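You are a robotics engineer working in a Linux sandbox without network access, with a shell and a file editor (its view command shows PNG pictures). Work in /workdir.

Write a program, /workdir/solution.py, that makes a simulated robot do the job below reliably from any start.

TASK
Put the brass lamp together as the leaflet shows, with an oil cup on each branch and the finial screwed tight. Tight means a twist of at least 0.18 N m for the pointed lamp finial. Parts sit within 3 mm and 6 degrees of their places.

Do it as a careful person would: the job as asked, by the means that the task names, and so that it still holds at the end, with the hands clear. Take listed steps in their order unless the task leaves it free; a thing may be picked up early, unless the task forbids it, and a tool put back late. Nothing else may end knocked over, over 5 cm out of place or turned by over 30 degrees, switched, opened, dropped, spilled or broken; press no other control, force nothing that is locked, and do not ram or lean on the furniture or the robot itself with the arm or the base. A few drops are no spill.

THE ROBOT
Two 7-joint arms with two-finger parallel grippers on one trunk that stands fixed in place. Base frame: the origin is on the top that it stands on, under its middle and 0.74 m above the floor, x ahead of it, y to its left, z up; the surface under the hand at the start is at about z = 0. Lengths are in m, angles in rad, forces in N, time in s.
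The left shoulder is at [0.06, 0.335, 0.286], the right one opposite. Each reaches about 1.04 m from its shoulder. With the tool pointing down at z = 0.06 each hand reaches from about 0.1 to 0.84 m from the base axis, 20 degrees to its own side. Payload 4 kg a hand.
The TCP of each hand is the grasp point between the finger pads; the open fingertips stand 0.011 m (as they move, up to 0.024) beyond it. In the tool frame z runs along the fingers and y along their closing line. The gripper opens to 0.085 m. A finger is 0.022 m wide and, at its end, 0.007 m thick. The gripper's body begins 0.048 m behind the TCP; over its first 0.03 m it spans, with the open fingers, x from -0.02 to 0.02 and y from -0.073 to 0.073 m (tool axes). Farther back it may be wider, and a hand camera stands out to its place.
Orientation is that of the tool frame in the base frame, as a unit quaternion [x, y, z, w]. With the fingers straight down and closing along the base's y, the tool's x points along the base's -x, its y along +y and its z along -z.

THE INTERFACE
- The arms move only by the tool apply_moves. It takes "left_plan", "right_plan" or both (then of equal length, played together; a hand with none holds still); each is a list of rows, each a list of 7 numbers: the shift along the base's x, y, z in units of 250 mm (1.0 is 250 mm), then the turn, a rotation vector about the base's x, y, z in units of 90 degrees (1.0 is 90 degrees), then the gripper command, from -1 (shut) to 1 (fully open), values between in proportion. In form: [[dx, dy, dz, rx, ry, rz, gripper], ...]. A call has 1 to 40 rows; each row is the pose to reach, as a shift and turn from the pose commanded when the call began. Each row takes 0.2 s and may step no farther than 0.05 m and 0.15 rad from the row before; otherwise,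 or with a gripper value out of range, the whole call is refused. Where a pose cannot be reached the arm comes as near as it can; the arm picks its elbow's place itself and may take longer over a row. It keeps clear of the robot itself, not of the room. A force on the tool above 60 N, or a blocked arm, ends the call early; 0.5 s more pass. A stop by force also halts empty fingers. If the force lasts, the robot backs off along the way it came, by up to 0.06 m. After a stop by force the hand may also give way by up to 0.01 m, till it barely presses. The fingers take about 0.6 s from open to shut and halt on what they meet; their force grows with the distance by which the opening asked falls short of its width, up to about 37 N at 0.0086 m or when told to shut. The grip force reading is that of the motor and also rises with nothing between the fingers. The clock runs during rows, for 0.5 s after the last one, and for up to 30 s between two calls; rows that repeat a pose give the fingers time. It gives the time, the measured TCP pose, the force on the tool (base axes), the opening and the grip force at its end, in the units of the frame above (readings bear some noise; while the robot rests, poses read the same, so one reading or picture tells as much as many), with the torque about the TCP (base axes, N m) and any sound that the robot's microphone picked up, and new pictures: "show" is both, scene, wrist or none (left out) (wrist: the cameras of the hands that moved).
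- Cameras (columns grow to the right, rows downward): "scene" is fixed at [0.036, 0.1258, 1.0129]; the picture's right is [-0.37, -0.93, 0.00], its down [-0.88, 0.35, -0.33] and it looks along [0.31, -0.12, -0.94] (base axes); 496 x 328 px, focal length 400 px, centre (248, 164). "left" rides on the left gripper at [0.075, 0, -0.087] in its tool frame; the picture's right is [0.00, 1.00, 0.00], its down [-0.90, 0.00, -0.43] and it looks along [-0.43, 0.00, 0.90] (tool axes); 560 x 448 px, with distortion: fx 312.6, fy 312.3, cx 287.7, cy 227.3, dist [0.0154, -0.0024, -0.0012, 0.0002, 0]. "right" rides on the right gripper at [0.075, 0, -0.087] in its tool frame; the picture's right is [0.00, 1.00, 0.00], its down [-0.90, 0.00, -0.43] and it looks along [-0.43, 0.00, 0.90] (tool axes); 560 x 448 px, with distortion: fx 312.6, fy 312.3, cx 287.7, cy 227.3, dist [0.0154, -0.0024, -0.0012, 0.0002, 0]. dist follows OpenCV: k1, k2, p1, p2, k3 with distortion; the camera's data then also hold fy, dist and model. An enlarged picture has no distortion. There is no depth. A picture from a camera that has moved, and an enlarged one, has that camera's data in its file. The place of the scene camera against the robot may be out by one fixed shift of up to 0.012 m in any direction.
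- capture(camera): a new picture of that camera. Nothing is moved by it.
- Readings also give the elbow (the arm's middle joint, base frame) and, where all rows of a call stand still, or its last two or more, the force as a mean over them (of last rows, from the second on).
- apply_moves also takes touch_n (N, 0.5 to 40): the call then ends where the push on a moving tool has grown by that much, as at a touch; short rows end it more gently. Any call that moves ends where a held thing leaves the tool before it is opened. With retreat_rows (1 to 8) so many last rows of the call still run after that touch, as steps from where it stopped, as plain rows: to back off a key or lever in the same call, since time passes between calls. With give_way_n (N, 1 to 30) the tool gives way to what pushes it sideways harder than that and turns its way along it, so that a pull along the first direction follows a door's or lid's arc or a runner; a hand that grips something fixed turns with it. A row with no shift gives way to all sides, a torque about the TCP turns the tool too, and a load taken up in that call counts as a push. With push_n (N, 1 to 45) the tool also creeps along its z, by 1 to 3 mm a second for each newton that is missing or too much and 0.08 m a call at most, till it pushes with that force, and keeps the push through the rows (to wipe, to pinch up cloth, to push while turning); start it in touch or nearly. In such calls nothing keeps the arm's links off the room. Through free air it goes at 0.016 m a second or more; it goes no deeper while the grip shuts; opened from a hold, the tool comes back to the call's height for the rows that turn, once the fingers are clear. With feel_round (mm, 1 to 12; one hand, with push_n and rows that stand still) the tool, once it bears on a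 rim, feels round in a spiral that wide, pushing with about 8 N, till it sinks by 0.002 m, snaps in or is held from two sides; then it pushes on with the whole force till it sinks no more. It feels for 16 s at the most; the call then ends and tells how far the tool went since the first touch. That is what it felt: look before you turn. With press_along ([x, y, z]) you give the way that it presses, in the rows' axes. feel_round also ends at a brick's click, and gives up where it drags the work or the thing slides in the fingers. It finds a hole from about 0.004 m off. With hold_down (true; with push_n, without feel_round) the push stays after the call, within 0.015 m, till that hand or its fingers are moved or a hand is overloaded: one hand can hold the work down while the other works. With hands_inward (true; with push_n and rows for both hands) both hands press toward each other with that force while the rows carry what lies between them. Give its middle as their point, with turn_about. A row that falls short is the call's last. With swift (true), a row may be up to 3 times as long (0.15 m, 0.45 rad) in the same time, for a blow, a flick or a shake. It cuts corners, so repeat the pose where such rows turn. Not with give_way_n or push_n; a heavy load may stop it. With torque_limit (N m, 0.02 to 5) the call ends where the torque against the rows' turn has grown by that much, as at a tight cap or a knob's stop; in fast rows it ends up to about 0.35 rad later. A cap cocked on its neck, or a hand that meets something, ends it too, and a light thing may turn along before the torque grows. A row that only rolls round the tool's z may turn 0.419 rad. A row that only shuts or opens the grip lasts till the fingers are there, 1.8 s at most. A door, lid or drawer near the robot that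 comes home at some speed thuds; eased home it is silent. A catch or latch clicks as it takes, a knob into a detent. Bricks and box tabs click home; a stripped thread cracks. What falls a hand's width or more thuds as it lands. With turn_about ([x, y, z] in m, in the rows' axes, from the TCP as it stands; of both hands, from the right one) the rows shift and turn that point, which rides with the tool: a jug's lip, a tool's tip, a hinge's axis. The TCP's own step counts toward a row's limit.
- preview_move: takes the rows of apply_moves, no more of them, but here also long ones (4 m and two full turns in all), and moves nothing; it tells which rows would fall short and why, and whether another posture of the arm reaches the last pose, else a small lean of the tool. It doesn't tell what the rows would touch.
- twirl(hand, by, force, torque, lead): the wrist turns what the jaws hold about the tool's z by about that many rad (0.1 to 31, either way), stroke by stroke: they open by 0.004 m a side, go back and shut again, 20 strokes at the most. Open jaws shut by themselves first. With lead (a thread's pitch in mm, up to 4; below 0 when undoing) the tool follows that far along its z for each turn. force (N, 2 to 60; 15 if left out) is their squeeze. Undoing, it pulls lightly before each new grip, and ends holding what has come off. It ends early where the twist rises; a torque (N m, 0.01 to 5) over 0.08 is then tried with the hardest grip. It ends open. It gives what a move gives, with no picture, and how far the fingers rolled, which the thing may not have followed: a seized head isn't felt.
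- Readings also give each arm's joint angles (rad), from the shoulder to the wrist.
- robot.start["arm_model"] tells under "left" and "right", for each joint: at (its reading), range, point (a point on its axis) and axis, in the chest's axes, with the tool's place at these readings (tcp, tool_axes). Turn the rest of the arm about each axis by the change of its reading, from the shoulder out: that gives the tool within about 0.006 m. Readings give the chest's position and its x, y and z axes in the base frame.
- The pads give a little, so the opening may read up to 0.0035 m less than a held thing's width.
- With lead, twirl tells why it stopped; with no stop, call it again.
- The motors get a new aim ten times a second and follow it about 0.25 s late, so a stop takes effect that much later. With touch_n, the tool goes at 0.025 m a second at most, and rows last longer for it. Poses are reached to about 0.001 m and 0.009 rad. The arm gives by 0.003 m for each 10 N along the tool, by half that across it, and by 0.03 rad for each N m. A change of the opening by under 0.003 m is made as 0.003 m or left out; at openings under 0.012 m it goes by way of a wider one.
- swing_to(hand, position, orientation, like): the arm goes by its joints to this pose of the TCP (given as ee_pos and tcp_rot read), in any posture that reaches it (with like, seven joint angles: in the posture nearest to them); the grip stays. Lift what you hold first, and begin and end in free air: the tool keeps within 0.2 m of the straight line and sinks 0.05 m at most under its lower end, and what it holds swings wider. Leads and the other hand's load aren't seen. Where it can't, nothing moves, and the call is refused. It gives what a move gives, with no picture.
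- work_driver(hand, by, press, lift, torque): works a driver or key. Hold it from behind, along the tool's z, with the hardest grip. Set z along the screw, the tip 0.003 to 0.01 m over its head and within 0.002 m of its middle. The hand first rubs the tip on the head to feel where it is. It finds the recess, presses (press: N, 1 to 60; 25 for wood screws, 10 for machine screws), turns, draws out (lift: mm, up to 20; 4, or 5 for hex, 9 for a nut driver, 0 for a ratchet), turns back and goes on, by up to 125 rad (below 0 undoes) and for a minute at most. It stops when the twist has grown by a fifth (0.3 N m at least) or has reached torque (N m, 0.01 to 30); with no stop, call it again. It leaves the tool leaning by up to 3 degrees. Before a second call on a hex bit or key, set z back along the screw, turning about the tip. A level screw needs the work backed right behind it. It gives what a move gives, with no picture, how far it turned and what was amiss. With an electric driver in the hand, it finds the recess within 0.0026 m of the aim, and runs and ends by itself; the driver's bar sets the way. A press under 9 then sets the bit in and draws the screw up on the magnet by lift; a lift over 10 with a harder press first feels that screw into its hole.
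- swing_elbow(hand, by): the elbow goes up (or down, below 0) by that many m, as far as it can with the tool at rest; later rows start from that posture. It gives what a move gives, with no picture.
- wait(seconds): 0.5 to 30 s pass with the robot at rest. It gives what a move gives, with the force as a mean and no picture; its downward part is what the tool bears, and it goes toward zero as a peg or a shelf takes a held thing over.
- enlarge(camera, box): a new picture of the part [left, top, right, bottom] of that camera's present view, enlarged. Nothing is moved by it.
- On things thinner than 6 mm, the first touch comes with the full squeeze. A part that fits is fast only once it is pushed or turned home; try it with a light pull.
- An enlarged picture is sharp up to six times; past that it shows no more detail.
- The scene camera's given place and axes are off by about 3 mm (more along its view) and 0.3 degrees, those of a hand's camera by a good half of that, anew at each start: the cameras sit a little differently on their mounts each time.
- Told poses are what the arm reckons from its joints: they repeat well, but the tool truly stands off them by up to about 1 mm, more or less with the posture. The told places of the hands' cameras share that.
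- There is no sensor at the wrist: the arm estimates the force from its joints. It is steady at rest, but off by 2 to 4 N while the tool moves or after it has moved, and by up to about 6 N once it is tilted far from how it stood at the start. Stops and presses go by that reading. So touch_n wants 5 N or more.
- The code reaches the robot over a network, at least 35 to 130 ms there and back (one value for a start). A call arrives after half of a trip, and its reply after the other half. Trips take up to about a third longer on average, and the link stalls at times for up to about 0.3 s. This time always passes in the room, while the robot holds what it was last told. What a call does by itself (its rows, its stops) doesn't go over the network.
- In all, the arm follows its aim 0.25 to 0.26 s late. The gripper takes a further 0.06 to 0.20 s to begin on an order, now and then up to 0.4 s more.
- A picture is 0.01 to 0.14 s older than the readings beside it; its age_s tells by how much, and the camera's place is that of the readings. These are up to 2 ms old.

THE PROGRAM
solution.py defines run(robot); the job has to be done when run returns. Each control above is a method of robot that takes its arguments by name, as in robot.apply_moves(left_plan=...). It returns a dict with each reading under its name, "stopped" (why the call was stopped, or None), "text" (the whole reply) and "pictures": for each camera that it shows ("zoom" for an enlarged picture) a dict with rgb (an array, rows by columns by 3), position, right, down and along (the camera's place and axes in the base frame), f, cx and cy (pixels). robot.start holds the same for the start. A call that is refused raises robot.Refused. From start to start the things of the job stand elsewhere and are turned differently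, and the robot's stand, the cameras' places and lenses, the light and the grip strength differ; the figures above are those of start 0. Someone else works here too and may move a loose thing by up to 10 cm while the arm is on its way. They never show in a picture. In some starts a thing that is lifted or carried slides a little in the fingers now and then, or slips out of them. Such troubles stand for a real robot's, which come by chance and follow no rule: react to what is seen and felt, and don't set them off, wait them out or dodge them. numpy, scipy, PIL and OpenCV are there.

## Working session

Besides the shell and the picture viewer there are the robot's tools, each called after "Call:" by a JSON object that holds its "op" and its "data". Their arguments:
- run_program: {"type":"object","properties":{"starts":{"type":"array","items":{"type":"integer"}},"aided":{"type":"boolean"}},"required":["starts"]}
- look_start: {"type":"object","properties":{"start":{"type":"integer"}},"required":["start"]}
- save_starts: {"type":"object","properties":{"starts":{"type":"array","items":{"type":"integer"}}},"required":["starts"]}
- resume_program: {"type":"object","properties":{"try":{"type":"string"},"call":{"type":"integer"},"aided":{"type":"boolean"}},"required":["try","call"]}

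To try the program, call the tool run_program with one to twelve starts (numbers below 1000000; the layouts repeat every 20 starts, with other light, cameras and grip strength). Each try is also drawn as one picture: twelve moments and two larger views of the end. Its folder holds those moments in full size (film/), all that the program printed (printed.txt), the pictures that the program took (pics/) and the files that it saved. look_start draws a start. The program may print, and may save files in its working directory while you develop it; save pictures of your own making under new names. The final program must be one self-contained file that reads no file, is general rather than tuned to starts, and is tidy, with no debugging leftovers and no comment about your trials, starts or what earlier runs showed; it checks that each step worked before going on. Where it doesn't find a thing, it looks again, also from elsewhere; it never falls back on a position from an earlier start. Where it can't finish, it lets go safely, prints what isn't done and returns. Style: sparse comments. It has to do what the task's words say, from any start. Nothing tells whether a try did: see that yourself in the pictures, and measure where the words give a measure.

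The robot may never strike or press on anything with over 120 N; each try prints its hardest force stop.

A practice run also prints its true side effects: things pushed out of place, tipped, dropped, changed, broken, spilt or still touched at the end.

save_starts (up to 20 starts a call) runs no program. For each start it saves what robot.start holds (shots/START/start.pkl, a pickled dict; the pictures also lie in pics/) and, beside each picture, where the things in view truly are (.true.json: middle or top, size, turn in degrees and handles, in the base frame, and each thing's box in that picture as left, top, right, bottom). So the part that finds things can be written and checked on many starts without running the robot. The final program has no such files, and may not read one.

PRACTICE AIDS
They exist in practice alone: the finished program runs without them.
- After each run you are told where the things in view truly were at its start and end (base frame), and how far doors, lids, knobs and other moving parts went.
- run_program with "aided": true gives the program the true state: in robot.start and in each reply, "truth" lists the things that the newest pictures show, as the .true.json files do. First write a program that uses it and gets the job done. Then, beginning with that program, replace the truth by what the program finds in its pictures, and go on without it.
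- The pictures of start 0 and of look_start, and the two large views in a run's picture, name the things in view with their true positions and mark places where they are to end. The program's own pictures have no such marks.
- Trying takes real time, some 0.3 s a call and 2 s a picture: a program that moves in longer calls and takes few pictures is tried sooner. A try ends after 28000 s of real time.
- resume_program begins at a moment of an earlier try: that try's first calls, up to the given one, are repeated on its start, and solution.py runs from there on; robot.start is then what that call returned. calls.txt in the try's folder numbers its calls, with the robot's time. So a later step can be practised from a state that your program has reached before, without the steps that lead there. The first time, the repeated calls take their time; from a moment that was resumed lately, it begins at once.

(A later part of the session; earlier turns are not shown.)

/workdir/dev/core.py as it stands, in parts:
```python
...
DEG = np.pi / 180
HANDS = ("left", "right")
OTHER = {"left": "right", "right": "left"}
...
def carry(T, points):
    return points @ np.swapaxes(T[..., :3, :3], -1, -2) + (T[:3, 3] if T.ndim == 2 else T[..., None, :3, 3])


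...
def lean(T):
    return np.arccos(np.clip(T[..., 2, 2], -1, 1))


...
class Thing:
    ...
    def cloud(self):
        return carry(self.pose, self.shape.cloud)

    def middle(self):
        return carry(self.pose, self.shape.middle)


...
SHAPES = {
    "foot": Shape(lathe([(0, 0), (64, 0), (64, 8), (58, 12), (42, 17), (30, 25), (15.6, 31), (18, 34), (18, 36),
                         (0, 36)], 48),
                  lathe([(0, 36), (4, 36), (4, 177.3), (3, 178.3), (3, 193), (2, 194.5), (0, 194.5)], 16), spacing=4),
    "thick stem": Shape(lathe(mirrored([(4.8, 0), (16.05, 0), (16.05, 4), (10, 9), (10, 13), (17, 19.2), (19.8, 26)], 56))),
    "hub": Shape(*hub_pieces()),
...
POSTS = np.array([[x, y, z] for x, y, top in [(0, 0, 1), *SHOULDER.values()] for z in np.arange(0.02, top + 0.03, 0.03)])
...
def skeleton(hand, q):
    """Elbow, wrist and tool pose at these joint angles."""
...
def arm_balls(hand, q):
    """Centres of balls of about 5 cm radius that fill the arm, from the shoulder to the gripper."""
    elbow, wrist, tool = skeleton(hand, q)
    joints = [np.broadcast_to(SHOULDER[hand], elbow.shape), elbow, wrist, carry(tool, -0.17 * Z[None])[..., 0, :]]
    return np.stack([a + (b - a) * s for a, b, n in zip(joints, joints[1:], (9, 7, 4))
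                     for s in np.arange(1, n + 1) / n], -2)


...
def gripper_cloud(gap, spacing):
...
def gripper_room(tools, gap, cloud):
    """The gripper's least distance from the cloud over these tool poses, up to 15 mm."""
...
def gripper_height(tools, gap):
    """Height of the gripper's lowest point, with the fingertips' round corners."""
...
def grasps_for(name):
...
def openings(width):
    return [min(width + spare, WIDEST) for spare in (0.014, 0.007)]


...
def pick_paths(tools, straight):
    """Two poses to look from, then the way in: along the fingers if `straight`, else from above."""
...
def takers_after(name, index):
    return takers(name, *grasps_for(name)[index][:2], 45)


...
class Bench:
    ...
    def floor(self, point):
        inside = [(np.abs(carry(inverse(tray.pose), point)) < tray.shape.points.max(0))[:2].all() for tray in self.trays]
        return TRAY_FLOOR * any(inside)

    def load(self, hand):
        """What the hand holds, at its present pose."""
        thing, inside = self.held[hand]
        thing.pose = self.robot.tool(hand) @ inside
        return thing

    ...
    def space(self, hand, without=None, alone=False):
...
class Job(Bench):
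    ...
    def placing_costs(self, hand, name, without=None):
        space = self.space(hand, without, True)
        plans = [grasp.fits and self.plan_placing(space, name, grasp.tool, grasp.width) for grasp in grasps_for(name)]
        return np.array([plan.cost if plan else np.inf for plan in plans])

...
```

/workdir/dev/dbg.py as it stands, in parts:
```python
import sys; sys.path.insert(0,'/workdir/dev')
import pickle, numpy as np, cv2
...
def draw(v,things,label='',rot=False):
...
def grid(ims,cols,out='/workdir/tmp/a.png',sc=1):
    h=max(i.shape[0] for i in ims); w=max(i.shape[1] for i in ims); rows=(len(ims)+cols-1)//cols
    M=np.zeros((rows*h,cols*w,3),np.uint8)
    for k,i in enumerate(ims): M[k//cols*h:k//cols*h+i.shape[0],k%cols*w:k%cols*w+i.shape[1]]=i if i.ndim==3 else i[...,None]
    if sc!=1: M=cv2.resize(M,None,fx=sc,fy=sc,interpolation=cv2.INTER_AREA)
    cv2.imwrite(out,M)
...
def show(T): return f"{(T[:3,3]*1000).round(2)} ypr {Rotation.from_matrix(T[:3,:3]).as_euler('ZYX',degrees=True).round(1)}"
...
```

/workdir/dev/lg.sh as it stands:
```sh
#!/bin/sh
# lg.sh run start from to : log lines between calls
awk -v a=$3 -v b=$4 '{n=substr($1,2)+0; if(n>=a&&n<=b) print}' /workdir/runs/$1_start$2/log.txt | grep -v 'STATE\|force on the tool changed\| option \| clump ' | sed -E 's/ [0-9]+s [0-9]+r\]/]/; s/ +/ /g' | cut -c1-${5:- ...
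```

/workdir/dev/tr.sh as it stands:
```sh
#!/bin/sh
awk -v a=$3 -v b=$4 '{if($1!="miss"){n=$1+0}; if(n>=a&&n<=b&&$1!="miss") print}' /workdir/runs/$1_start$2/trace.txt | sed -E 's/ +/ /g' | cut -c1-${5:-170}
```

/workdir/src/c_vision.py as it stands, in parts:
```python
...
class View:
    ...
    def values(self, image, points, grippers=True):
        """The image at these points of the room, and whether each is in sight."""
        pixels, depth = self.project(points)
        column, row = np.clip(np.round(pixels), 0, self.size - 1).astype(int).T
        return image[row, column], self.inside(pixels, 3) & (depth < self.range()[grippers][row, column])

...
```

View /workdir/tmp/a.png

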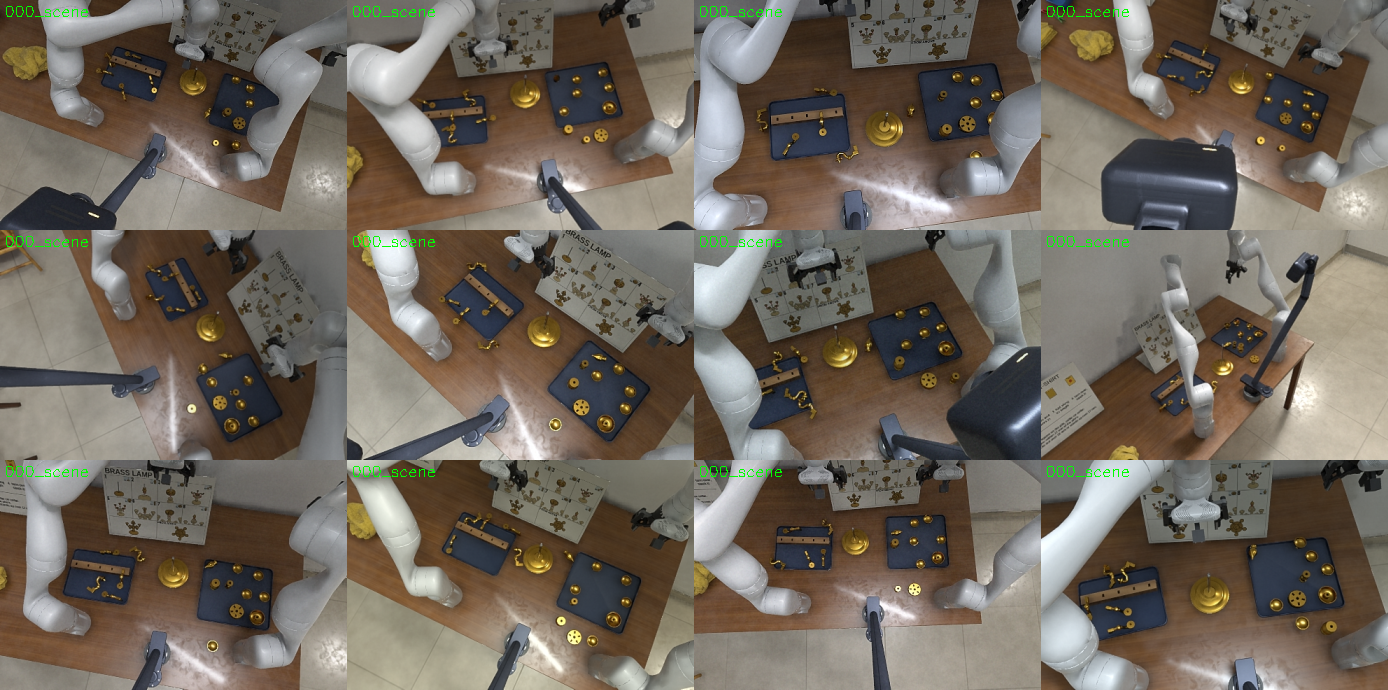

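```bash
cd /workdir; dev/lg.sh 021 4 790 803 200; dev/tr.sh 021 4 793 800; grep -A1 '^798 ' runs/021_start4/trace.txt | tail -1; grep -m1 REFUSED runs/021_start8/log.txt; dev/lg.sh 021 8 446 451 200 | grep pick; cat > tmp/t1.py <<'EOF'
import sys; sys.path.insert(0,'/workdir/dev')
from dbg import *
def rep(hand,q,qo):
    q=np.array(q); b=arm_balls(hand,q); T=skeleton(hand,q)[2]; g=carry(T,gripper_cloud(0.024,0.02))
    for n,o in (('mast',POSTS[POSTS[:,1]==0]),('lbase',POSTS[POSTS[:,1]>0]),('rbase',POSTS[POSTS[:,1]<0]),('other',arm_balls(OTHER[hand],np.array(qo)))):
        d=cKDTree(o).query(b[3:])[0]; print(n,'arm',d.min().round(3),d.argmin()+3,'grip',cKDTree(o).query(g)[0].min().round(3),end='; ')
    print(T[:3,3])
rep('right',[1.27,0.97,-0.47,0.83,0.59,1.43,-1.71],[-0.7,0.32,0,1.24,0,1.58,0])
EOF
python tmp/t1.py
```

```text
[791] pick branch left 2.238 0.0234 (0.0094 0 True) False 17.03 [ 0.279 -0.352 0.02 ] 7.029 [ 1.21 0.99 -0.47 0.83 0.69 1.4 1.53]
[798] SETBACK the left hand fell short of its goal (None) go:717 < close_in:1532 < fetch:1558 < advance:1751 < advance:71 < assemble:1767
[798] pick branch left 3.036 0.0234 (0.0094 0.15 True) False 17.03 [ 0.279 -0.352 0.02 ] 7.029 [ 1.21 0.98 -0.47 0.83 0.69 1.4 1.53]
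[803] SETBACK the left hand fell short of its goal (None) go:717 < close_in:1532 < fetch:1558 < advance:1751 < advance:71 < assemble:1767
[803] pick branch left 2.577 0.0234 (0.0094 0.15 True) False 17.03 [ 0.279 -0.352 0.02 ] 7.029 [ 1.21 0.98 -0.47 0.83 0.69 1.4 -1.61]
793 swing_to left 2.4s [0.398 0.443 0.364] [-0.18 0.08 -0.07 1.62 0.24 1.43 1.18] F [ 1.3 -1.2 -1.2] gap 0.0231 dq 0.07264
794 swing_to left 2.6s [0.532 0.081 0.302] [ 0.55 0.53 -0.24 1.23 0.47 1.41 1.35] F [-0.1 -0.1 -1.1] gap 0.0231 dq 0.008288
795 swing_to left 2.5s [ 0.276 -0.303 0.165] [ 1.22 0.98 -0.46 0.85 0.69 1.38 1.52] F [ 0.6 0.2 -0.9] gap 0.0231 dq 0.01735
796 apply_moves left 1.0s [ 0.277 -0.302 0.166] [ 1.21 0.98 -0.46 0.85 0.69 1.38 1.52] F [ 0.5 -1.5 -0.8] gap 0.0231 {}
798 apply_moves left 1.0s [ 0.276 -0.331 0.149] [ 1.25 1.08 -0.44 0.69 0.69 1.43 1.56] F [ 0.6 -0.4 -1.7] gap 0.0231 {}
799 apply_moves left 3.0s [ 0.276 -0.33 0.149] [ 1.25 1.08 -0.44 0.69 0.69 1.42 1.56] F [ 0.3 -1.3 -1.7] gap 0.0231 {}
800 swing_to left 1.2s [ 0.276 -0.302 0.167] [ 1.21 0.98 -0.46 0.86 0.68 1.38 1.52] F [ 0.8 -1.1 -1.9] gap 0.0231 dq 0.02438
      miss [ -3.88  21.87 -12.65  -0.03   0.12  -0.17]
[451 544s 465r] REFUSED swing_to right it found no way there; nothing moved [ 0.63  0.75 -0.25  0.98  0.36  1.47 -1.58] [ 1.27  0.97 -0.47  0.83  0.59  1.43 -1.71] [-0.7   0.32  0.01  1.24 -0.01  1.58  1.41]
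[451] pick branch right 3.913 0.0234 (0.0094 0 True) False 11.35 [0.207 0.352 0.019] 11.35 [ 1.27 0.97 -0.47 0.83 0.59 1.43 -1.71]
mast arm 0.157 7 grip 0.288; lbase arm 0.129 19 grip 0.075; rbase arm 0.185 3 grip 0.585; other arm 0.08 15 grip 0.062; [0.211 0.304 0.17 ]
```

```bash
cd /workdir; dev/lg.sh 021 3 300 317 170; dev/lg.sh 021 5 215 233 170 | tail -6; dev/lg.sh 021 5 1020 1035 170 | tail -6;  dev/lg.sh 021 5 1245 1267 170 | tail -8; dev/lg.sh 021 7 676 687 170 | tail -4;  dev/lg.sh 021 7 940 965 170 | tail -11; cat >> dev/dbg.py <<'EOF'
def state(run,s,n):
    import glob
    f=max((int(x.split('_')[-1][:-4]),x) for x in glob.glob(f'/workdir/runs/{run}_start{s}/state_*.pkl') if int(x.split('_')[-1][:-4])<=n)[1]
    job=pickle.load(open(f,'rb'))[1]
    for t in job.trays+job.lamp+job.loose+[t for t,_ in job.held.values()]: t.shape=SHAPES[t.name]
    return job
def lastsurvey(run,s,n):
    import glob
    return pickle.load(open(max((int(x.split('survey')[-1][:-4]),x) for x in glob.glob(f'/workdir/runs/{run}_start{s}/survey*.pkl') if int(x.split('survey')[-1][:-4])<=n)[1],'rb'))
EOF
cat > tmp/t2.py <<'EOF'
import sys; sys.path.insert(0,'/workdir/dev')
from dbg import *
ims=[]
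for s,n in ((3,861),(6,564)):
    job=state('021',s,n); t=[t for t in job.loose if t.name=='branch'][0]; print(show(t.pose))
    views,clumps,zooms=lastsurvey('021',s,n); k=np.argmin([np.linalg.norm(c.mean(0)-t.middle()) for c in clumps])
    ims+=[draw(v,[tuple(t)]) for v in zooms[k]]
grid(ims,3,sc=0.7)
EOF
python tmp/t2.py
```

```text
[301] lamp 0.6335 [-0.103 0.023 0.182 -0.014 0.095 -0.304]
[301] locate branch 0.7146 [ 0.243 -0.284 -0.541 -0.143 -0.187 -0.154]
[301] placed branch 0.7146 [ 0.27 -0.094 -0.542] 1.398
[301] pick branch left 2.273 0.0234 (0.0094 0.15 True) False 1.709 [0.308 0.34 0.036] 1.709 [-1.01 0.31 -1.45 2.23 0.42 0.89 2.53]
[308] refit branch 0.755 0.9151 [ 0.147 -0.014 -0.102 0.04 0.214 -0.102]
[313] in [ 0.318 -0.033 0.032 -0.123 -0.136 0.297] [ 1. 0.2 -1.4]
[314] grip 0.0101 0.0094 32.9 [ 1.2 0.2 -1.7]
[316] STOP apply_moves stopped in row 4 (left hand): the held thing left the tool; the commanded pose is now the measured one
[317] SETBACK the left hand fell short of its goal (stopped in row 4 (left hand): the held thing left the tool; the commanded pose is now the measured one) go:717 < fetch
[317] SETBACK the branch has slipped out of the left hand check_hold:1503 < advance:1743 < advance:71 < assemble:1767
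[224] refit branch 0.7569 0.8053 [-0.056 -0.557 -0.009 -0.382 -0.103 -0.084]
[229] in [-0.522 0.212 0.039 -0.035 -0.095 0.056] [-0.3 -0.7 -0.7]
[230] grip 0.0101 0.0094 34.2 [-0.3 -0.8 -0.5]
[232] STOP apply_moves stopped in row 3 (left hand): the held thing left the tool; the commanded pose is now the measured one
[233] SETBACK the left hand fell short of its goal (stopped in row 3 (left hand): the held thing left the tool; the commanded pose is now the measured one) go:717 < fetch
[233] SETBACK the branch has slipped out of the left hand check_hold:1503 < advance:1743 < advance:71 < assemble:1767
[1028] refit branch 0.7509 0.848 [ 0.149 -0.488 -0.88 0.333 -0.887 -0.154]
[1031] in [ 0.193 -0.167 -0.018 -0.23 -0.167 -0.037] [-0.5 0.9 0.1]
[1032] grip 0.0101 0.0094 33.4 [-0.5 0. 0.7]
[1034] STOP apply_moves stopped in row 4 (right hand): the held thing left the tool; the commanded pose is now the measured one
[1035] SETBACK the right hand fell short of its goal (stopped in row 4 (right hand): the held thing left the tool; the commanded pose is now the measured one) go:717 < fe
[1035] SETBACK the branch has slipped out of the right hand check_hold:1503 < advance:1743 < advance:71 < assemble:1767
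[1258] refit branch 0.7513 0.8144 [ 0.37 -0.34 -2.03 -0.54 -0.18 -0.95]
[1260] in [-0.504 0.381 0.373 0.069 -0.069 0.135] [ 1.2 -0.7 0.3]
[1261] grip 0.0104 0.01 33.5 [ 1.2 -0.9 0.3]
[1264] feel branch 0.0104 0.6913 [-0.018 -0.609 -0.111 -0.319 -0.117 0.131]
[1264] relay left 0.07732 0.2796 [ 0.314 -0.173 0.173] [-0.612 -0.354 -0.707] [-0.264 0.933 -0.245] [ 0.73 0.89 0. 1.22 -0.75 1.4 -2.03] [-0.72 0.74 -0.3 1.78 2.45 -1.68 
[1267] STOP swing_to stopped (left hand): the held thing left the tool; the commanded pose is now the measured one
[1267] SETBACK the left arm was stopped on its way (stopped (left hand): the held thing left the tool; the commanded pose is now the measured one) swing:739 < travel:1224
[1267] SETBACK the branch has slipped out of the left hand check_hold:1503 < advance:1743 < advance:71 < assemble:1767
[679] refit branch 0.7525 0.8592 [-0.04 0.87 -1.38 0.92 -0.25 0.13]
[685] in [-1.79 -0.24 -3.02 0.05 -0.16 -0.08] [-0.4 0.8 2. ]
[687] SETBACK the fingers met something on their way to the branch close_in:1543 < fetch:1558 < advance:1751 < advance:71 < assemble:1767
[687] pick branch left 2.852 0.024 (0.01 0.6 False) False 23.67 [0.264 0.453 0.015] 66.62 [-0.42 0.5 0. 1.88 0.03 1.17 -0.1 ]
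[945] refit branch 0.7468 0.854 [ 0.75 1.41 -1.02 0.92 -0.25 -0.1 ]
[948] in [-2.21 -0.19 -2.64 -0.16 -0.26 -0.03] [1.3 0.1 2.1]
[950] SETBACK the fingers met something on their way to the branch close_in:1543 < fetch:1558 < advance:1751 < advance:71 < assemble:1767
[950] pick branch left 3.448 0.024 (0.01 0.6 False) False 26.88 [0.204 0.329 0.013] 64.63 [-0.43 0.35 0. 2.21 -0.4 0.96 -0.16]
[956] refit branch 0.7792 0.8476 [-0.056 -0.907 -0.332 -0.137 -0.151 0.462]
[961] in [ 0.017 0.129 -0.53 -0.097 0.031 0.194] [1.3 0.7 3.4]
[962] STOP apply_moves stopped in row 3 (left hand): the held thing left the tool; the commanded pose is now the measured one
[962] grip 0 0.01 29 [1.3 0.6 0.7]
[965] SETBACK the fingers missed the branch close_in:1549 < fetch:1558 < advance:1751 < advance:71 < assemble:1767
[361.48 332.11  42.31] ypr [171.4  25.4   1.5]
[363.56 249.72  17.78] ypr [  27.9   -3.  -113.8]
```

View /workdir/tmp/a.png

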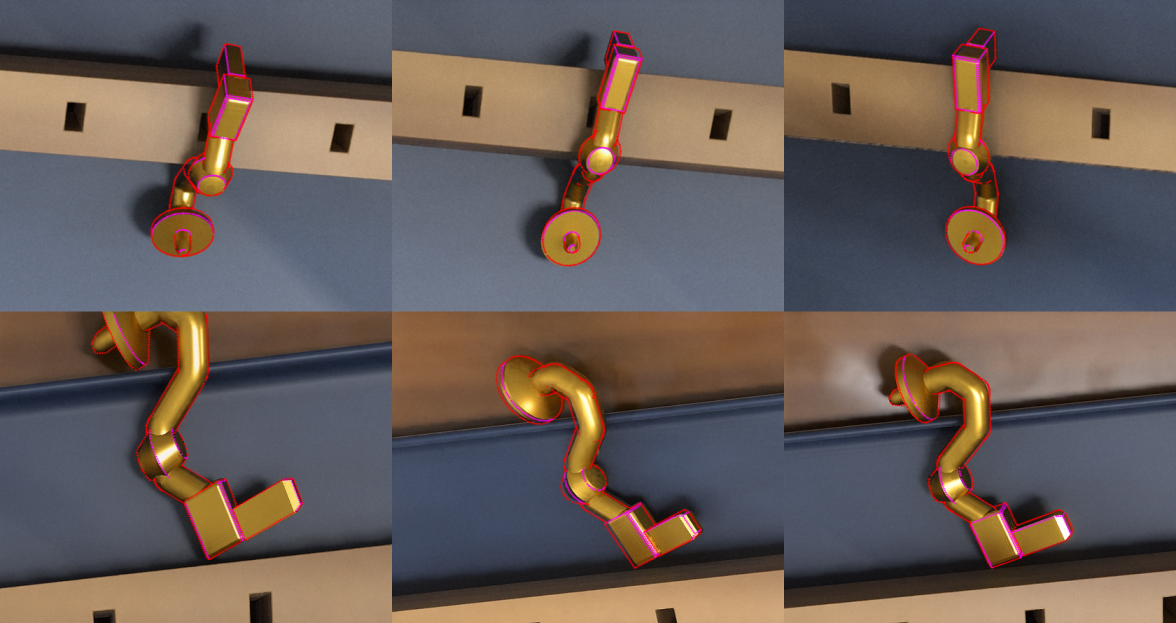

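```bash
cd /workdir; cat > tmp/t2.py <<'EOF'
import sys; sys.path.insert(0,'/workdir/dev')
from dbg import *
for s,n in ((3,861),(6,564)):
    job=state('021',s,n); t=[t for t in job.loose if t.name=='branch'][0]; print(show(t.pose),[show(x.pose) for x in job.trays])
    G=grasps_for('branch')
    for h in HANDS:
        c=job.placing_costs(h,'branch'); print(h,[(k,round(float(x),1)) for k,x in enumerate(c) if G[k].fits])
    sp=job.space('left',t,True)
    for k,g in enumerate(G):
        tool=t.pose@g.tool
        if tool[2,2]<-0.45:
            r=[gripper_room(pick_paths(tool,st)[::-1],o,sp.cloud[sp.tree.query_ball_point(tool[:3,3],0.25)]) for st in (0,1) for o in openings(g.width)]
            ht=min(gripper_height(tool,g.width+x) for x in (0,0.014))-job.floor(t.middle())
            if max(r)>0 and ht>0: print(k,g.width,g.fits,'tilt',round(180-lean(tool)/DEG),'room',np.round(np.array(r)*1e3,1),'h',round(ht*1e3,1),'takers',len(takers_after('branch',k)))
EOF
python tmp/t2.py | cut -c1-420 | head -90
```

```text
[361.48 332.11  42.31] ypr [171.4  25.4   1.5] ['[ 331.76 -222.1     0.04] ypr [-0.1  0.   0. ]', '[313.77 339.8    0.06] ypr [-4.7  0.  -0. ]']
left [(30, inf), (31, inf), (32, inf), (33, inf), (34, inf), (35, inf), (36, 2.0), (37, 2.1), (38, 1.2), (39, 1.3), (40, 1.5), (41, 0.7), (42, 1.9), (43, 0.8), (64, 1.8), (65, 0.8), (66, 1.5), (67, 1.0), (68, 1.1), (69, 1.0), (70, 1.7), (71, 1.8), (72, inf), (73, inf), (74, inf), (75, inf), (76, inf), (77, inf)]
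right [(30, inf), (31, inf), (32, inf), (33, inf), (34, inf), (35, inf), (36, 2.0), (37, 1.9), (38, 1.2), (39, 1.3), (40, 1.7), (41, 1.1), (42, 2.2), (43, 1.4), (64, 2.0), (65, 1.2), (66, 1.4), (67, 1.2), (68, 1.2), (69, 1.3), (70, 1.9), (71, 2.2), (72, inf), (73, inf), (74, inf), (75, inf), (76, inf), (77, inf)]
20 0.0094 False tilt 55 room [1.8 1.6 1.8 1.6] h 18.4 takers 0
21 0.0094 False tilt 55 room [2.3 2.3 1.8 1.8] h 19.2 takers 0
22 0.0094 False tilt 45 room [2.8 2.6 2.8 2.6] h 32.5 takers 0
23 0.0094 False tilt 45 room [4.  3.7 4.  3.7] h 33.6 takers 0
24 0.0094 False tilt 35 room [3.5 3.3 3.5 3.3] h 33.4 takers 0
25 0.0094 False tilt 35 room [4.7 4.4 4.7 4.4] h 34.7 takers 0
26 0.0094 False tilt 25 room [4.4 4.2 4.4 4.2] h 34.4 takers 0
27 0.0094 False tilt 25 room [5.9 5.6 5.9 5.6] h 35.8 takers 0
28 0.0094 False tilt 15 room [5.8 5.5 5.8 5.5] h 35.6 takers 0
29 0.0094 False tilt 15 room [7.3 7.  7.3 7. ] h 37.0 takers 0
30 0.0094 True tilt 5 room [7.1 6.8 7.1 6.8] h 36.7 takers 0
31 0.0094 True tilt 5 room [8.6 8.3 8.6 8.3] h 38.2 takers 0
32 0.0094 True tilt 6 room [6.7 6.6 6.7 6.6] h 36.6 takers 0
33 0.0094 True tilt 6 room [8.2 8.1 8.2 8.1] h 38.1 takers 0
34 0.0094 True tilt 15 room [5.4 5.2 5.4 5.2] h 35.5 takers 0
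35 0.0094 True tilt 15 room [6.9 6.7 6.9 6.7] h 36.9 takers 0
36 0.0094 True tilt 25 room [4.3 4.1 4.3 4.1] h 34.4 takers 0
37 0.0094 True tilt 25 room [5.6 5.5 5.6 5.5] h 35.7 takers 0
38 0.0094 True tilt 35 room [3.3 3.4 3.3 3.4] h 33.3 takers 0
39 0.0094 True tilt 35 room [4.6 4.4 4.6 4.4] h 34.6 takers 0
40 0.0094 True tilt 45 room [2.7 2.6 2.7 2.6] h 32.5 takers 0
41 0.0094 True tilt 45 room [3.7 3.6 3.7 3.6] h 33.5 takers 0
42 0.0094 True tilt 55 room [1.6 1.7 1.6 1.7] h 31.8 takers 0
43 0.0094 True tilt 55 room [2.6 2.5 2.6 2.5] h 32.6 takers 0
64 0.0094 True tilt 55 room [1.6 1.7 1.6 1.7] h 16.5 takers 0
65 0.0094 True tilt 55 room [2.6 2.5 2.6 2.5] h 17.3 takers 0
66 0.0094 True tilt 45 room [2.7 2.6 2.7 2.6] h 32.5 takers 0
67 0.0094 True tilt 45 room [3.7 3.6 3.7 3.6] h 33.5 takers 0
68 0.0094 True tilt 35 room [3.3 3.4 3.3 3.4] h 33.3 takers 0
69 0.0094 True tilt 35 room [4.6 4.4 4.6 4.4] h 34.6 takers 0
70 0.0094 True tilt 25 room [4.3 4.1 4.3 4.1] h 34.4 takers 0
71 0.0094 True tilt 25 room [5.6 5.5 5.6 5.5] h 35.7 takers 0
72 0.0094 True tilt 15 room [5.4 5.2 5.4 5.2] h 35.5 takers 0
73 0.0094 True tilt 15 room [6.9 6.7 6.9 6.7] h 36.9 takers 0
74 0.0094 True tilt 6 room [6.7 6.6 6.7 6.6] h 36.6 takers 0
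75 0.0094 True tilt 6 room [8.2 8.1 8.2 8.1] h 38.1 takers 0
76 0.0094 True tilt 5 room [7.1 6.8 7.1 6.8] h 36.7 takers 0
77 0.0094 True tilt 5 room [8.6 8.3 8.6 8.3] h 38.2 takers 0
78 0.0094 False tilt 15 room [5.8 5.5 5.8 5.5] h 35.6 takers 0
79 0.0094 False tilt 15 room [7.3 7.  7.3 7. ] h 37.0 takers 0
80 0.0094 False tilt 25 room [4.4 4.2 4.4 4.2] h 34.4 takers 0
81 0.0094 False tilt 25 room [5.9 5.6 5.9 5.6] h 35.8 takers 0
82 0.0094 False tilt 35 room [3.5 3.3 3.5 3.3] h 33.4 takers 0
83 0.0094 False tilt 35 room [4.7 4.4 4.7 4.4] h 34.7 takers 0
84 0.0094 False tilt 45 room [2.8 2.6 2.8 2.6] h 32.5 takers 0
85 0.0094 False tilt 45 room [4.  3.7 4.  3.7] h 33.6 takers 0
86 0.0094 False tilt 55 room [1.8 1.6 1.8 1.6] h 31.8 takers 0
87 0.0094 False tilt 55 room [2.8 2.6 2.8 2.6] h 32.7 takers 0
246 0.006 False tilt 53 room [5.1 5.1 5.1 5.1] h 14.0 takers 4
247 0.006 False tilt 45 room [15. 15. 15. 15.] h 14.0 takers 4
248 0.006 False tilt 37 room [15. 15. 15. 15.] h 14.0 takers 0
249 0.006 False tilt 31 room [15. 15. 15. 15.] h 14.1 takers 0
250 0.006 False tilt 27 room [15. 15. 15. 15.] h 14.2 takers 0
251 0.006 False tilt 25 room [15. 15. 15. 15.] h 14.0 takers 0
252 0.006 False tilt 25 room [15. 15. 15. 15.] h 14.3 takers 0
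253 0.006 False tilt 28 room [15. 15. 15. 15.] h 14.2 takers 0
254 0.006 False tilt 33 room [15. 15. 15. 15.] h 14.1 takers 0
255 0.006 False tilt 40 room [15. 15. 15. 15.] h 14.0 takers 0
256 0.006 False tilt 47 room [15. 15. 15. 15.] h 14.0 takers 4
257 0.006 False tilt 56 room [14.9 15.  14.9 15. ] h 14.0 takers 4
266 0.006 False tilt 56 room [5.8 5.8 5.8 5.8] h 8.5 takers 4
267 0.006 False tilt 47 room [15. 15. 15. 15.] h 14.0 takers 4
268 0.006 False tilt 40 room [15. 15. 15. 15.] h 14.0 takers 0
269 0.006 False tilt 33 room [15. 15. 15. 15.] h 14.1 takers 0
270 0.006 False tilt 28 room [15. 15. 15. 15.] h 14.2 takers 0
271 0.006 False tilt 25 room [15. 15. 15. 15.] h 14.3 takers 0
272 0.006 False tilt 25 room [15. 15. 15. 15.] h 14.0 takers 0
273 0.006 False tilt 27 room [15. 15. 15. 15.] h 14.2 takers 0
274 0.006 False tilt 31 room [15. 15. 15. 15.] h 14.1 takers 0
275 0.006 False tilt 37 room [15. 15. 15. 15.] h 14.0 takers 0
276 0.006 False tilt 45 room [15. 15. 15. 15.] h 14.0 takers 4
277 0.006 False tilt 53 room [15. 15. 15. 15.] h 14.0 takers 4
278 0.006 False tilt 62 room [13.2 14.  13.2 14. ] h 14.0 takers 4
286 0.006 False tilt 53 room [5.2 5.2 5.2 5.2] h 14.0 takers 4
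287 0.006 False tilt 45 room [15. 15. 15. 15.] h 14.0 takers 4
288 0.006 False tilt 37 room [15. 15. 15. 15.] h 14.1 takers 0
289 0.006 False tilt 31 room [15. 15. 15. 15.] h 14.2 takers 0
290 0.006 False tilt 27 room [15. 15. 15. 15.] h 14.3 takers 0
291 0.006 False tilt 25 room [15. 15. 15. 15.] h 14.1 takers 0
292 0.006 False tilt 25 room [15. 15. 15. 15.] h 14.4 takers 0
293 0.006 False tilt 28 room [15. 15. 15. 15.] h 14.2 takers 0
294 0.006 False tilt 33 room [15. 15. 15. 15.] h 14.1 takers 0
295 0.006 False tilt 40 room [15. 15. 15. 15.] h 14.1 takers 0
296 0.006 False tilt 47 room [15. 15. 15. 15.] h 14.0 takers 4
297 0.006 False tilt 56 room [15. 15. 15. 15.] h 14.0 takers 4
306 0.006 False tilt 56 room [3.5 3.5 3.5 3.5] h 8.6 takers 4
307 0.006 False tilt 47 room [15. 15. 15. 15.] h 14.0 takers 4
```

```bash
cd /workdir; ls; wc -l src/*.py dev/*.py; cat build.sh; cat solution.py; cat dev/run.py
```

```text
build.sh
dev
pics
runs
shots
solution.py
src
src_old1
start0
tmp
   208 src/a_geom.py
    64 src/b_parts.py
   233 src/c_vision.py
   269 src/d_arm.py
   167 src/e_scene.py
   185 src/f_plan.py
   222 src/g_bench.py
   469 src/h_job.py
    75 dev/bundle.py
  1817 dev/core.py
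    50 dev/dbg.py
    84 dev/lib0.py
    31 dev/rings.py
    74 dev/run.py
    23 dev/vis.py
  3971 total
#!/bin/sh
cd /workdir; cat src/*.py > dev/core.py
import sys; sys.path.insert(0,'/workdir/dev')
from run import full
def run(link): full(link)
"""dev harness: logging, dumps, checkpoints"""
import sys,time,os,pickle,traceback,json
sys.path.insert(0,'/workdir/dev')
import dbg,core
from dbg import *
class Link:
    def __init__(s,l,n=0): s._l=l; s.n=n; s.start=l.start; s.Refused=l.Refused; s.clock=0; s.last=l.start; s.tr=open('trace.txt','w',buffering=1)
    def __getattr__(s,k):
        def f(**a):
            s.n+=1; t=s.clock; h=a.get('hand') or ('left' if 'left_plan' in a else 'right')
            try: r=getattr(s._l,k)(**a)
            except s.Refused as e:
                s.n-=1; core.log('REFUSED',k,h,str(e)[:100],np.array(s.last[h+'_joint angles']),np.array(a.get('like',[0])),np.array(s.last[core.OTHER[h]+'_joint angles'])); raise
            s.clock=r.get('clock',s.clock)
            if 'clock' in r:
                s.last=r
                print(s.n,k,h,f'{s.clock-t:.1f}s',fmt(np.array(r[h+'_ee_pos'])),fmt(np.array(r[h+'_joint angles'])),'F',fmt(np.array(r[h+'_ft_force'])),'gap',r[h+'_finger_gap'],'dq '+fmt(np.abs(np.array(a['like'])-r[h+'_joint angles']).max()) if 'like' in a else {x:y for x,y in a.items() if 'plan' not in x},file=s.tr)
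                if 'ound' in r['text']: core.log('SOUND',[x for x in r['text'].splitlines() if 'ound' in x])
            if r.get('stopped'): core.log('STOP',k,r['stopped'])
            return r
        return f
def fmt(x):
    if isinstance(x,(float,np.floating)): return f'{x:.4g}'
    if isinstance(x,np.ndarray): return np.array2string(x,precision=3 if abs(x).max()<1 else 2,suppress_small=True,max_line_width=300)
    if isinstance(x,tuple): return '('+' '.join(map(fmt,x))+')'
    return str(x)
def setup(link,n=0,pics=True):
    L=Link(link,n); f=open('log.txt','w',buffering=1); t0=time.time()
    core.log=lambda *a: print(f'[{L.n} {L.clock:.0f}s {time.time()-t0:.0f}r]',*map(fmt,a),file=f)
    core.trace=lambda *a: print('     ',*map(fmt,a),file=L.tr)
    os.makedirs('d',exist_ok=True)
    def dump(name,views,*rest):
        if name=='survey':
            al=views+[v for z in rest[1] for v in z]; cs=[v.cache for v in al]
            for v in al: v.cache={}
            pickle.dump((views,*rest),open(f'survey{L.n}.pkl','wb'))
            for v,c in zip(al,cs): v.cache=c
        elif pics:
            try: cv2.imwrite(f'd/{L.n:04d}_{name}.jpg',np.hstack([cv2.resize(draw(v,[tuple(t) for t in rest[0]],f'{L.n} {name}'),(560,448)) for v in views]))
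            except Exception as e: core.log('dump failed',e)
    core.dump=dump
    return L
def save(job,tag):
    l=job.robot.link; job.robot.link=None
    pickle.dump((l.n,job),open(f'state_{tag}.pkl','wb')); job.robot.link=l; core.log('STATE',tag,l.n)
def restore(link,path):
    n,job=pickle.load(open(path,'rb')); job.robot.link=setup(link,n)
    for t in job.trays+job.lamp+job.loose+[t for t,_ in job.held.values()]: t.shape=SHAPES[t.name]
    if not hasattr(job.robot,'aim'): job.robot.aim={h:job.robot.tool(h) for h in HANDS}; job.stale=False; job.surveys=1; job.parked=set()
    return job
def loop(job,until=lambda: False,most=6):
    k=len(job.lamp)
    while job.missing() and not until():
        try:
            job.advance(); save(job,job.robot.link.n)
            if len(job.lamp)>k: job.setbacks=0; k=len(job.lamp)
        except Setback as e:
            core.log('SETBACK',e,' < '.join(f'{x.name}:{x.lineno}' for x in traceback.extract_tb(e.__traceback__)[::-1])); job.setbacks+=1
            if job.setbacks>=most: raise
def guard(f):
    try: f()
    except Exception: e=sys.exc_info()[1]; core.log('EXC',repr(e),' < '.join(f'{x.name}:{x.lineno}' for x in traceback.extract_tb(e.__traceback__)[::-1])); print(repr(e)[:200])
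def full(link):
    L=setup(link); lg=core.log
    def log(*a):
        if a[0]=='SETBACK': a=(*a,' < '.join(f'{x.name}:{x.lineno}' for x in traceback.extract_tb(a[1].__traceback__)[::-1]))
        lg(*a)
    core.log=log
    adv=core.Job.advance
    def advance(job):
        try: adv(job)
        finally: save(job,L.n)
    core.Job.advance=advance
    guard(lambda: core.run(L)); lg('END cpu',time.process_time())
```

```bash
cd /workdir; cat src/a_geom.py src/b_parts.py
```

```text
"""Assembles the brass lamp: thick stem, hub, five branches, five cups, slim stem, bowl, finial."""
import collections
import contextlib
import functools
import itertools

import cv2
import numpy as np
from scipy import ndimage
from scipy.spatial import cKDTree
from scipy.spatial.transform import Rotation

MM = 1e-3
DEG = np.pi / 180
HANDS = ("left", "right")
OTHER = {"left": "right", "right": "left"}
X, Y, Z = np.eye(3)
DICE = np.random.default_rng(0)


def log(*a): pass
def trace(*a): pass
def dump(*a): pass


class Setback(Exception):
    """A step did not work; the caller may try it again."""


# ---------------------------------------------------------------- poses (4 x 4, stackable)

def shift(x=0.0, y=0.0, z=0.0):
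    T = np.eye(4)
    T[:3, 3] = x, y, z
    return T


def turn(vector):
    vector = np.asarray(vector, float)
    T = np.tile(np.eye(4), vector.shape[:-1] + (1, 1))
    T[..., :3, :3] = Rotation.from_rotvec(vector.reshape(-1, 3)).as_matrix().reshape(T.shape[:-2] + (3, 3))
    return T


def spin(axis, angle):
    return turn(np.multiply.outer(angle, axis))


def inverse(T):
    return np.linalg.inv(T)


def carry(T, points):
    return points @ np.swapaxes(T[..., :3, :3], -1, -2) + (T[:3, 3] if T.ndim == 2 else T[..., None, :3, 3])


def moved(T, offset):
    T = T.copy()
    T[..., :3, 3] += offset
    return T


def nudged(T, step):
    """T shifted by step[:3] and turned about its origin by step[3:], both in its own axes."""
    return T @ shift(*step[:3]) @ turn(step[3:])


def difference(A, B):
    D = inverse(A) @ B
    return np.r_[D[:3, 3], Rotation.from_matrix(D[:3, :3]).as_rotvec()]


def apart(A, B):
    """Distance and angle between two poses."""
    return np.linalg.norm(difference(A, B).reshape(2, 3), axis=1)


def unit(v):
    return v / np.maximum(np.linalg.norm(v, axis=-1, keepdims=True), 1e-12)


def lean(T):
    return np.arccos(np.clip(T[..., 2, 2], -1, 1))


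def heading(T):
    return np.arctan2(T[1, 0] - T[0, 1], T[0, 0] + T[1, 1])


def upright(T):
    return shift(*T[:3, 3]) @ spin(Z, heading(T))


def pointing(yaw, tilt):
    """Tool pointing down; its camera looks toward yaw, and the fingers lean that way by tilt."""
    return spin(Z, yaw) @ spin(Y, np.pi - np.asarray(tilt))


# ---------------------------------------------------------------- shapes (sizes in mm)

def loft(rings):
    """Closed mesh through rings of equally many points, which run anticlockwise."""
    rings = np.array(rings, float)
    count, n = rings.shape[:2]
    a = (np.arange(count - 1)[:, None] * n + np.arange(n)).ravel()
    b = a // n * n + (a + 1) % n
    return rings.reshape(-1, 3), np.r_[np.c_[a, b, b + n], np.c_[a, b + n, a + n]]


def lathe(profile, n=36, at=(0, 0, 0), axis=Z):
    angle = np.arange(n) * 2 * np.pi / n
    points, faces = loft([np.c_[r * np.cos(angle), r * np.sin(angle), np.full(n, z)] for r, z in profile])
    return Rotation.align_vectors([axis], [Z])[0].apply(points) + at, faces


def prism(levels, at=(0, 0, 0), closed=True):
    """Rectangular levels (half x, half y, z), from below."""
    if closed:
        levels = [(0, 0, levels[0][2]), *levels, (0, 0, levels[-1][2])]
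    points, faces = loft([[(x, y, z), (-x, y, z), (-x, -y, z), (x, -y, z)] for x, y, z in levels])
    return points + at, faces


def box(x0, x1, y0, y1, z0, z1):
    half = (x1 - x0) / 2, (y1 - y0) / 2
    return prism([(*half, z0), (*half, z1)], at=((x0 + x1) / 2, (y0 + y1) / 2, 0))


def rounded(half_a, half_b, radius):
    """Outline of a rectangle with round corners, anticlockwise."""
    angle = np.linspace(0, np.pi / 2, 5)
    line = np.c_[half_a - radius + radius * np.cos(angle), half_b - radius + radius * np.sin(angle)]
    line = np.r_[line, line[::-1] * [-1, 1]]
    return np.r_[line, -line]


def tube(path, radius):
    pieces = []
    for (x0, z0), (x1, z1) in zip(path, path[1:]):
        along = np.array([x1 - x0, 0, z1 - z0])
        length = np.linalg.norm(along)
        arc = [(radius * np.cos(a), radius * np.sin(a)) for a in np.radians([0, 23, 46, 68, 90])]
        profile = [(r, -z) for r, z in arc[::-1]] + [(r, length + z) for r, z in arc]
        pieces.append(lathe(profile, 14, (x0, 0, z0), along / length))
    return pieces


class Shape:
    """A union of meshes, with the edges that can show in a picture and points on its surface."""

    def __init__(self, *pieces, spacing=2.5):
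        points, faces, base = [], [], 0
        for p, f in pieces:
            p, index = np.unique(np.round(p, 4) + 0.0, axis=0, return_inverse=True)
            points.append(p)
            faces.append(index.ravel()[f] + base)
            base += len(p)
        self.points, faces = np.vstack(points) * MM, np.vstack(faces)
        a, b, c = self.points[faces.T]
        normals = np.cross(b - a, c - a)
        area = np.linalg.norm(normals, axis=1) / 2
        keep = area > 1e-12
        self.faces, self.normals, area = faces[keep], unit(normals[keep]), area[keep]
        pairs = np.sort(self.faces[:, [0, 1, 1, 2, 2, 0]].reshape(-1, 2), axis=1)
        order = np.lexsort(pairs.T)
        twin = (pairs[order[1:]] == pairs[order[:-1]]).all(1)
        edges, sides = pairs[order[:-1][twin]], np.c_[order[:-1][twin], order[1:][twin]] // 3
        bend = (self.normals[sides[:, 0]] * self.normals[sides[:, 1]]).sum(1)
        real = bend < 0.99999
        self.edges, self.sides, self.sharp = edges[real], sides[real], bend[real] < np.cos(43 * DEG)
        rng = np.random.default_rng(0)
        count = int(8 * area.sum() / (spacing * MM) ** 2)
        corners = self.points[self.faces[rng.choice(len(area), count, p=area / area.sum())]]
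        cloud = np.r_[self.points, np.einsum("nk,nkd->nd", rng.dirichlet([1, 1, 1], len(corners)), corners)]
        self.cloud = cloud[np.unique(np.round(cloud / (spacing * MM)), axis=0, return_index=True)[1]]
        self.middle = (self.points.min(0) + self.points.max(0)) / 2
        self.radius = np.linalg.norm(self.points - self.middle, axis=1).max()

    def facing(self, eye):
        return ((eye - self.points[self.faces[:, 0]]) * self.normals).sum(1) > 0

    def landmarks(self, count):
        chosen, far = [], np.linalg.norm(self.cloud - self.middle, axis=1)
        for _ in range(count):
            chosen.append(self.cloud[far.argmax()])
            far = np.minimum(far, np.linalg.norm(self.cloud - chosen[-1], axis=1))
        return np.array(chosen)


class Thing:
    def __init__(self, name, pose):
        self.name, self.shape, self.pose = name, SHAPES[name], pose

    def __iter__(self):
        return iter((self.shape, self.pose))

    def cloud(self):
        return carry(self.pose, self.shape.cloud)

    def middle(self):
        return carry(self.pose, self.shape.middle)


def joined(things, frame):
    """One shape for all these things, in that frame."""
    return Shape(*((carry(inverse(frame) @ pose, shape.points) / MM, shape.faces) for shape, pose in things), spacing=20)




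def mirrored(half, height):
    """Closed profile of a bored part whose upper half mirrors the lower."""
    return half + [(r, height - z) for r, z in half[::-1]] + half[:1]


def hub_pieces():
    pieces = [lathe(mirrored([(4.5, 1), (5.5, 0), (27.1, 0), (29, 3), (29, 6), (27.5, 8.5)], 20), 40)]
    for k in range(5):
        points, faces = prism([(5.3, 3.3, 14), (5.3, 3.3, 20.05), (5.35, 3.35, 20.05)], (SLOT / MM, 0, 0), False)
        pieces.append((carry(spin(Z, k * 72 * DEG), points), faces[:, ::-1]))
    return pieces


def tray(half_x, half_y):
    ring = [(rounded(half_x - inset, half_y - inset, 17 - inset) * size, z) for inset, size, z in
            [(0, 0, 0), (0, 1, 0), (0, 1, 14), (4, 1, 14), (7, 1, 4), (0, 0, 4)]]
    return loft([np.c_[line, np.full(len(line), z)] for line, z in ring])


SLOT = 18.8 * MM                       # radius of the hub's slots
DISC = np.array([66, 0, 11.5]) * MM    # a branch's cup seat, from the top of its tab
SAG = shift(8 * MM) @ spin(Y, 1.5 * DEG) @ shift(-8 * MM)   # a branch droops in its slot
ROD_TOP = 194.5 * MM
THREAD = 6 * MM                        # how far the finial is screwed down
TRAY_FLOOR = 4 * MM

SHAPES = {
    "foot": Shape(lathe([(0, 0), (64, 0), (64, 8), (58, 12), (42, 17), (30, 25), (15.6, 31), (18, 34), (18, 36),
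                         (0, 36)], 48),
                  lathe([(0, 36), (4, 36), (4, 177.3), (3, 178.3), (3, 193), (2, 194.5), (0, 194.5)], 16), spacing=4),
    "thick stem": Shape(lathe(mirrored([(4.8, 0), (16.05, 0), (16.05, 4), (10, 9), (10, 13), (17, 19.2), (19.8, 26)], 56))),
    "hub": Shape(*hub_pieces()),
    "branch": Shape(prism([(3.8, 1.9, -19.6), (5, 3, -17.4), (5, 3, 0)]),
                    prism([(8.9, 4.1, 0), (9.5, 4.7, 0.6), (9.5, 4.7, 12.6), (8.9, 4.1, 13.2)], (4.8, 0, 0)),
                    *tube([(12.8, 7.8), (23.6, 15.5), (36.6, 11.8), (44.7, -4), (56.5, -9.2), (64.8, -3.9), (66, 3)],
                          4.6),
                    lathe([(0, 8), (5, 8), (8, 14.5), (5, 21), (0, 21)], 20, (30, 0, 0)),
                    lathe([(0, 4.3), (5.6, 4.3), (12, 8.5), (12, 11.5), (3, 11.5), (3, 18.3), (1.6, 21), (0, 21)], 24,
                          (66, 0, 0)), spacing=2),
    "cup": Shape(lathe([(0, 10), (3.4, 10), (3.4, 1), (4.6, 0), (11.2, 0), (11.2, 2), (7.4, 5), (7.4, 9), (15, 13),
                        (19.5, 18.5), (20.58, 28), (18.93, 28), (17.5, 19), (11, 15), (0, 14)], 32)),
    "slim stem": Shape(lathe(mirrored([(4.8, 0), (12.07, 0), (12.07, 4), (9, 7), (9, 19), (12.2, 22.5), (12.4, 24.9)], 50))),
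    "bowl": Shape(lathe([(4.5, 1), (5.5, 0), (14, 0), (22.5, 3.6), (28, 11), (29.6, 20), (27.9, 20), (26.5, 12),
                         (20.7, 6), (11, 4), (9, 8), (9, 20), (4.5, 20), (4.5, 1)], 40)),
    "finial": Shape(lathe([(0, 10), (3, 10), (3, 1), (4, 0), (10.4, 0), (10.4, 3), (7.7, 6), (8.6, 13.4),
                           (13.7, 18.6), (14.6, 25), (13.8, 30.5), (2.5, 47.7), (0.9, 54), (0, 54)], 24)),
    "parts tray": Shape(tray(130, 145), spacing=3),
    "branch tray": Shape(tray(105, 135), box(16, 46.5, -122, 122, 4, 34), spacing=3),
}
COUNT = {"thick stem": 1, "hub": 1, "branch": 5, "cup": 5, "slim stem": 1, "bowl": 1, "finial": 1}


def turns(yaws, pitches, rolls):
    angles = np.array(list(itertools.product(yaws, pitches, rolls))) * DEG
    return spin(Z, angles[:, 0]) @ spin(Y, angles[:, 1]) @ spin(X, angles[:, 2])


BRANCH_TURNS = turns(range(0, 360, 12), range(-30, 31, 15), range(-180, 180, 20))
LYING_TURNS = turns(range(0, 360, 10), (82, 98), [0])
FALLEN_TURNS = turns(range(0, 360, 15), range(0, 181, 15), [0])
```

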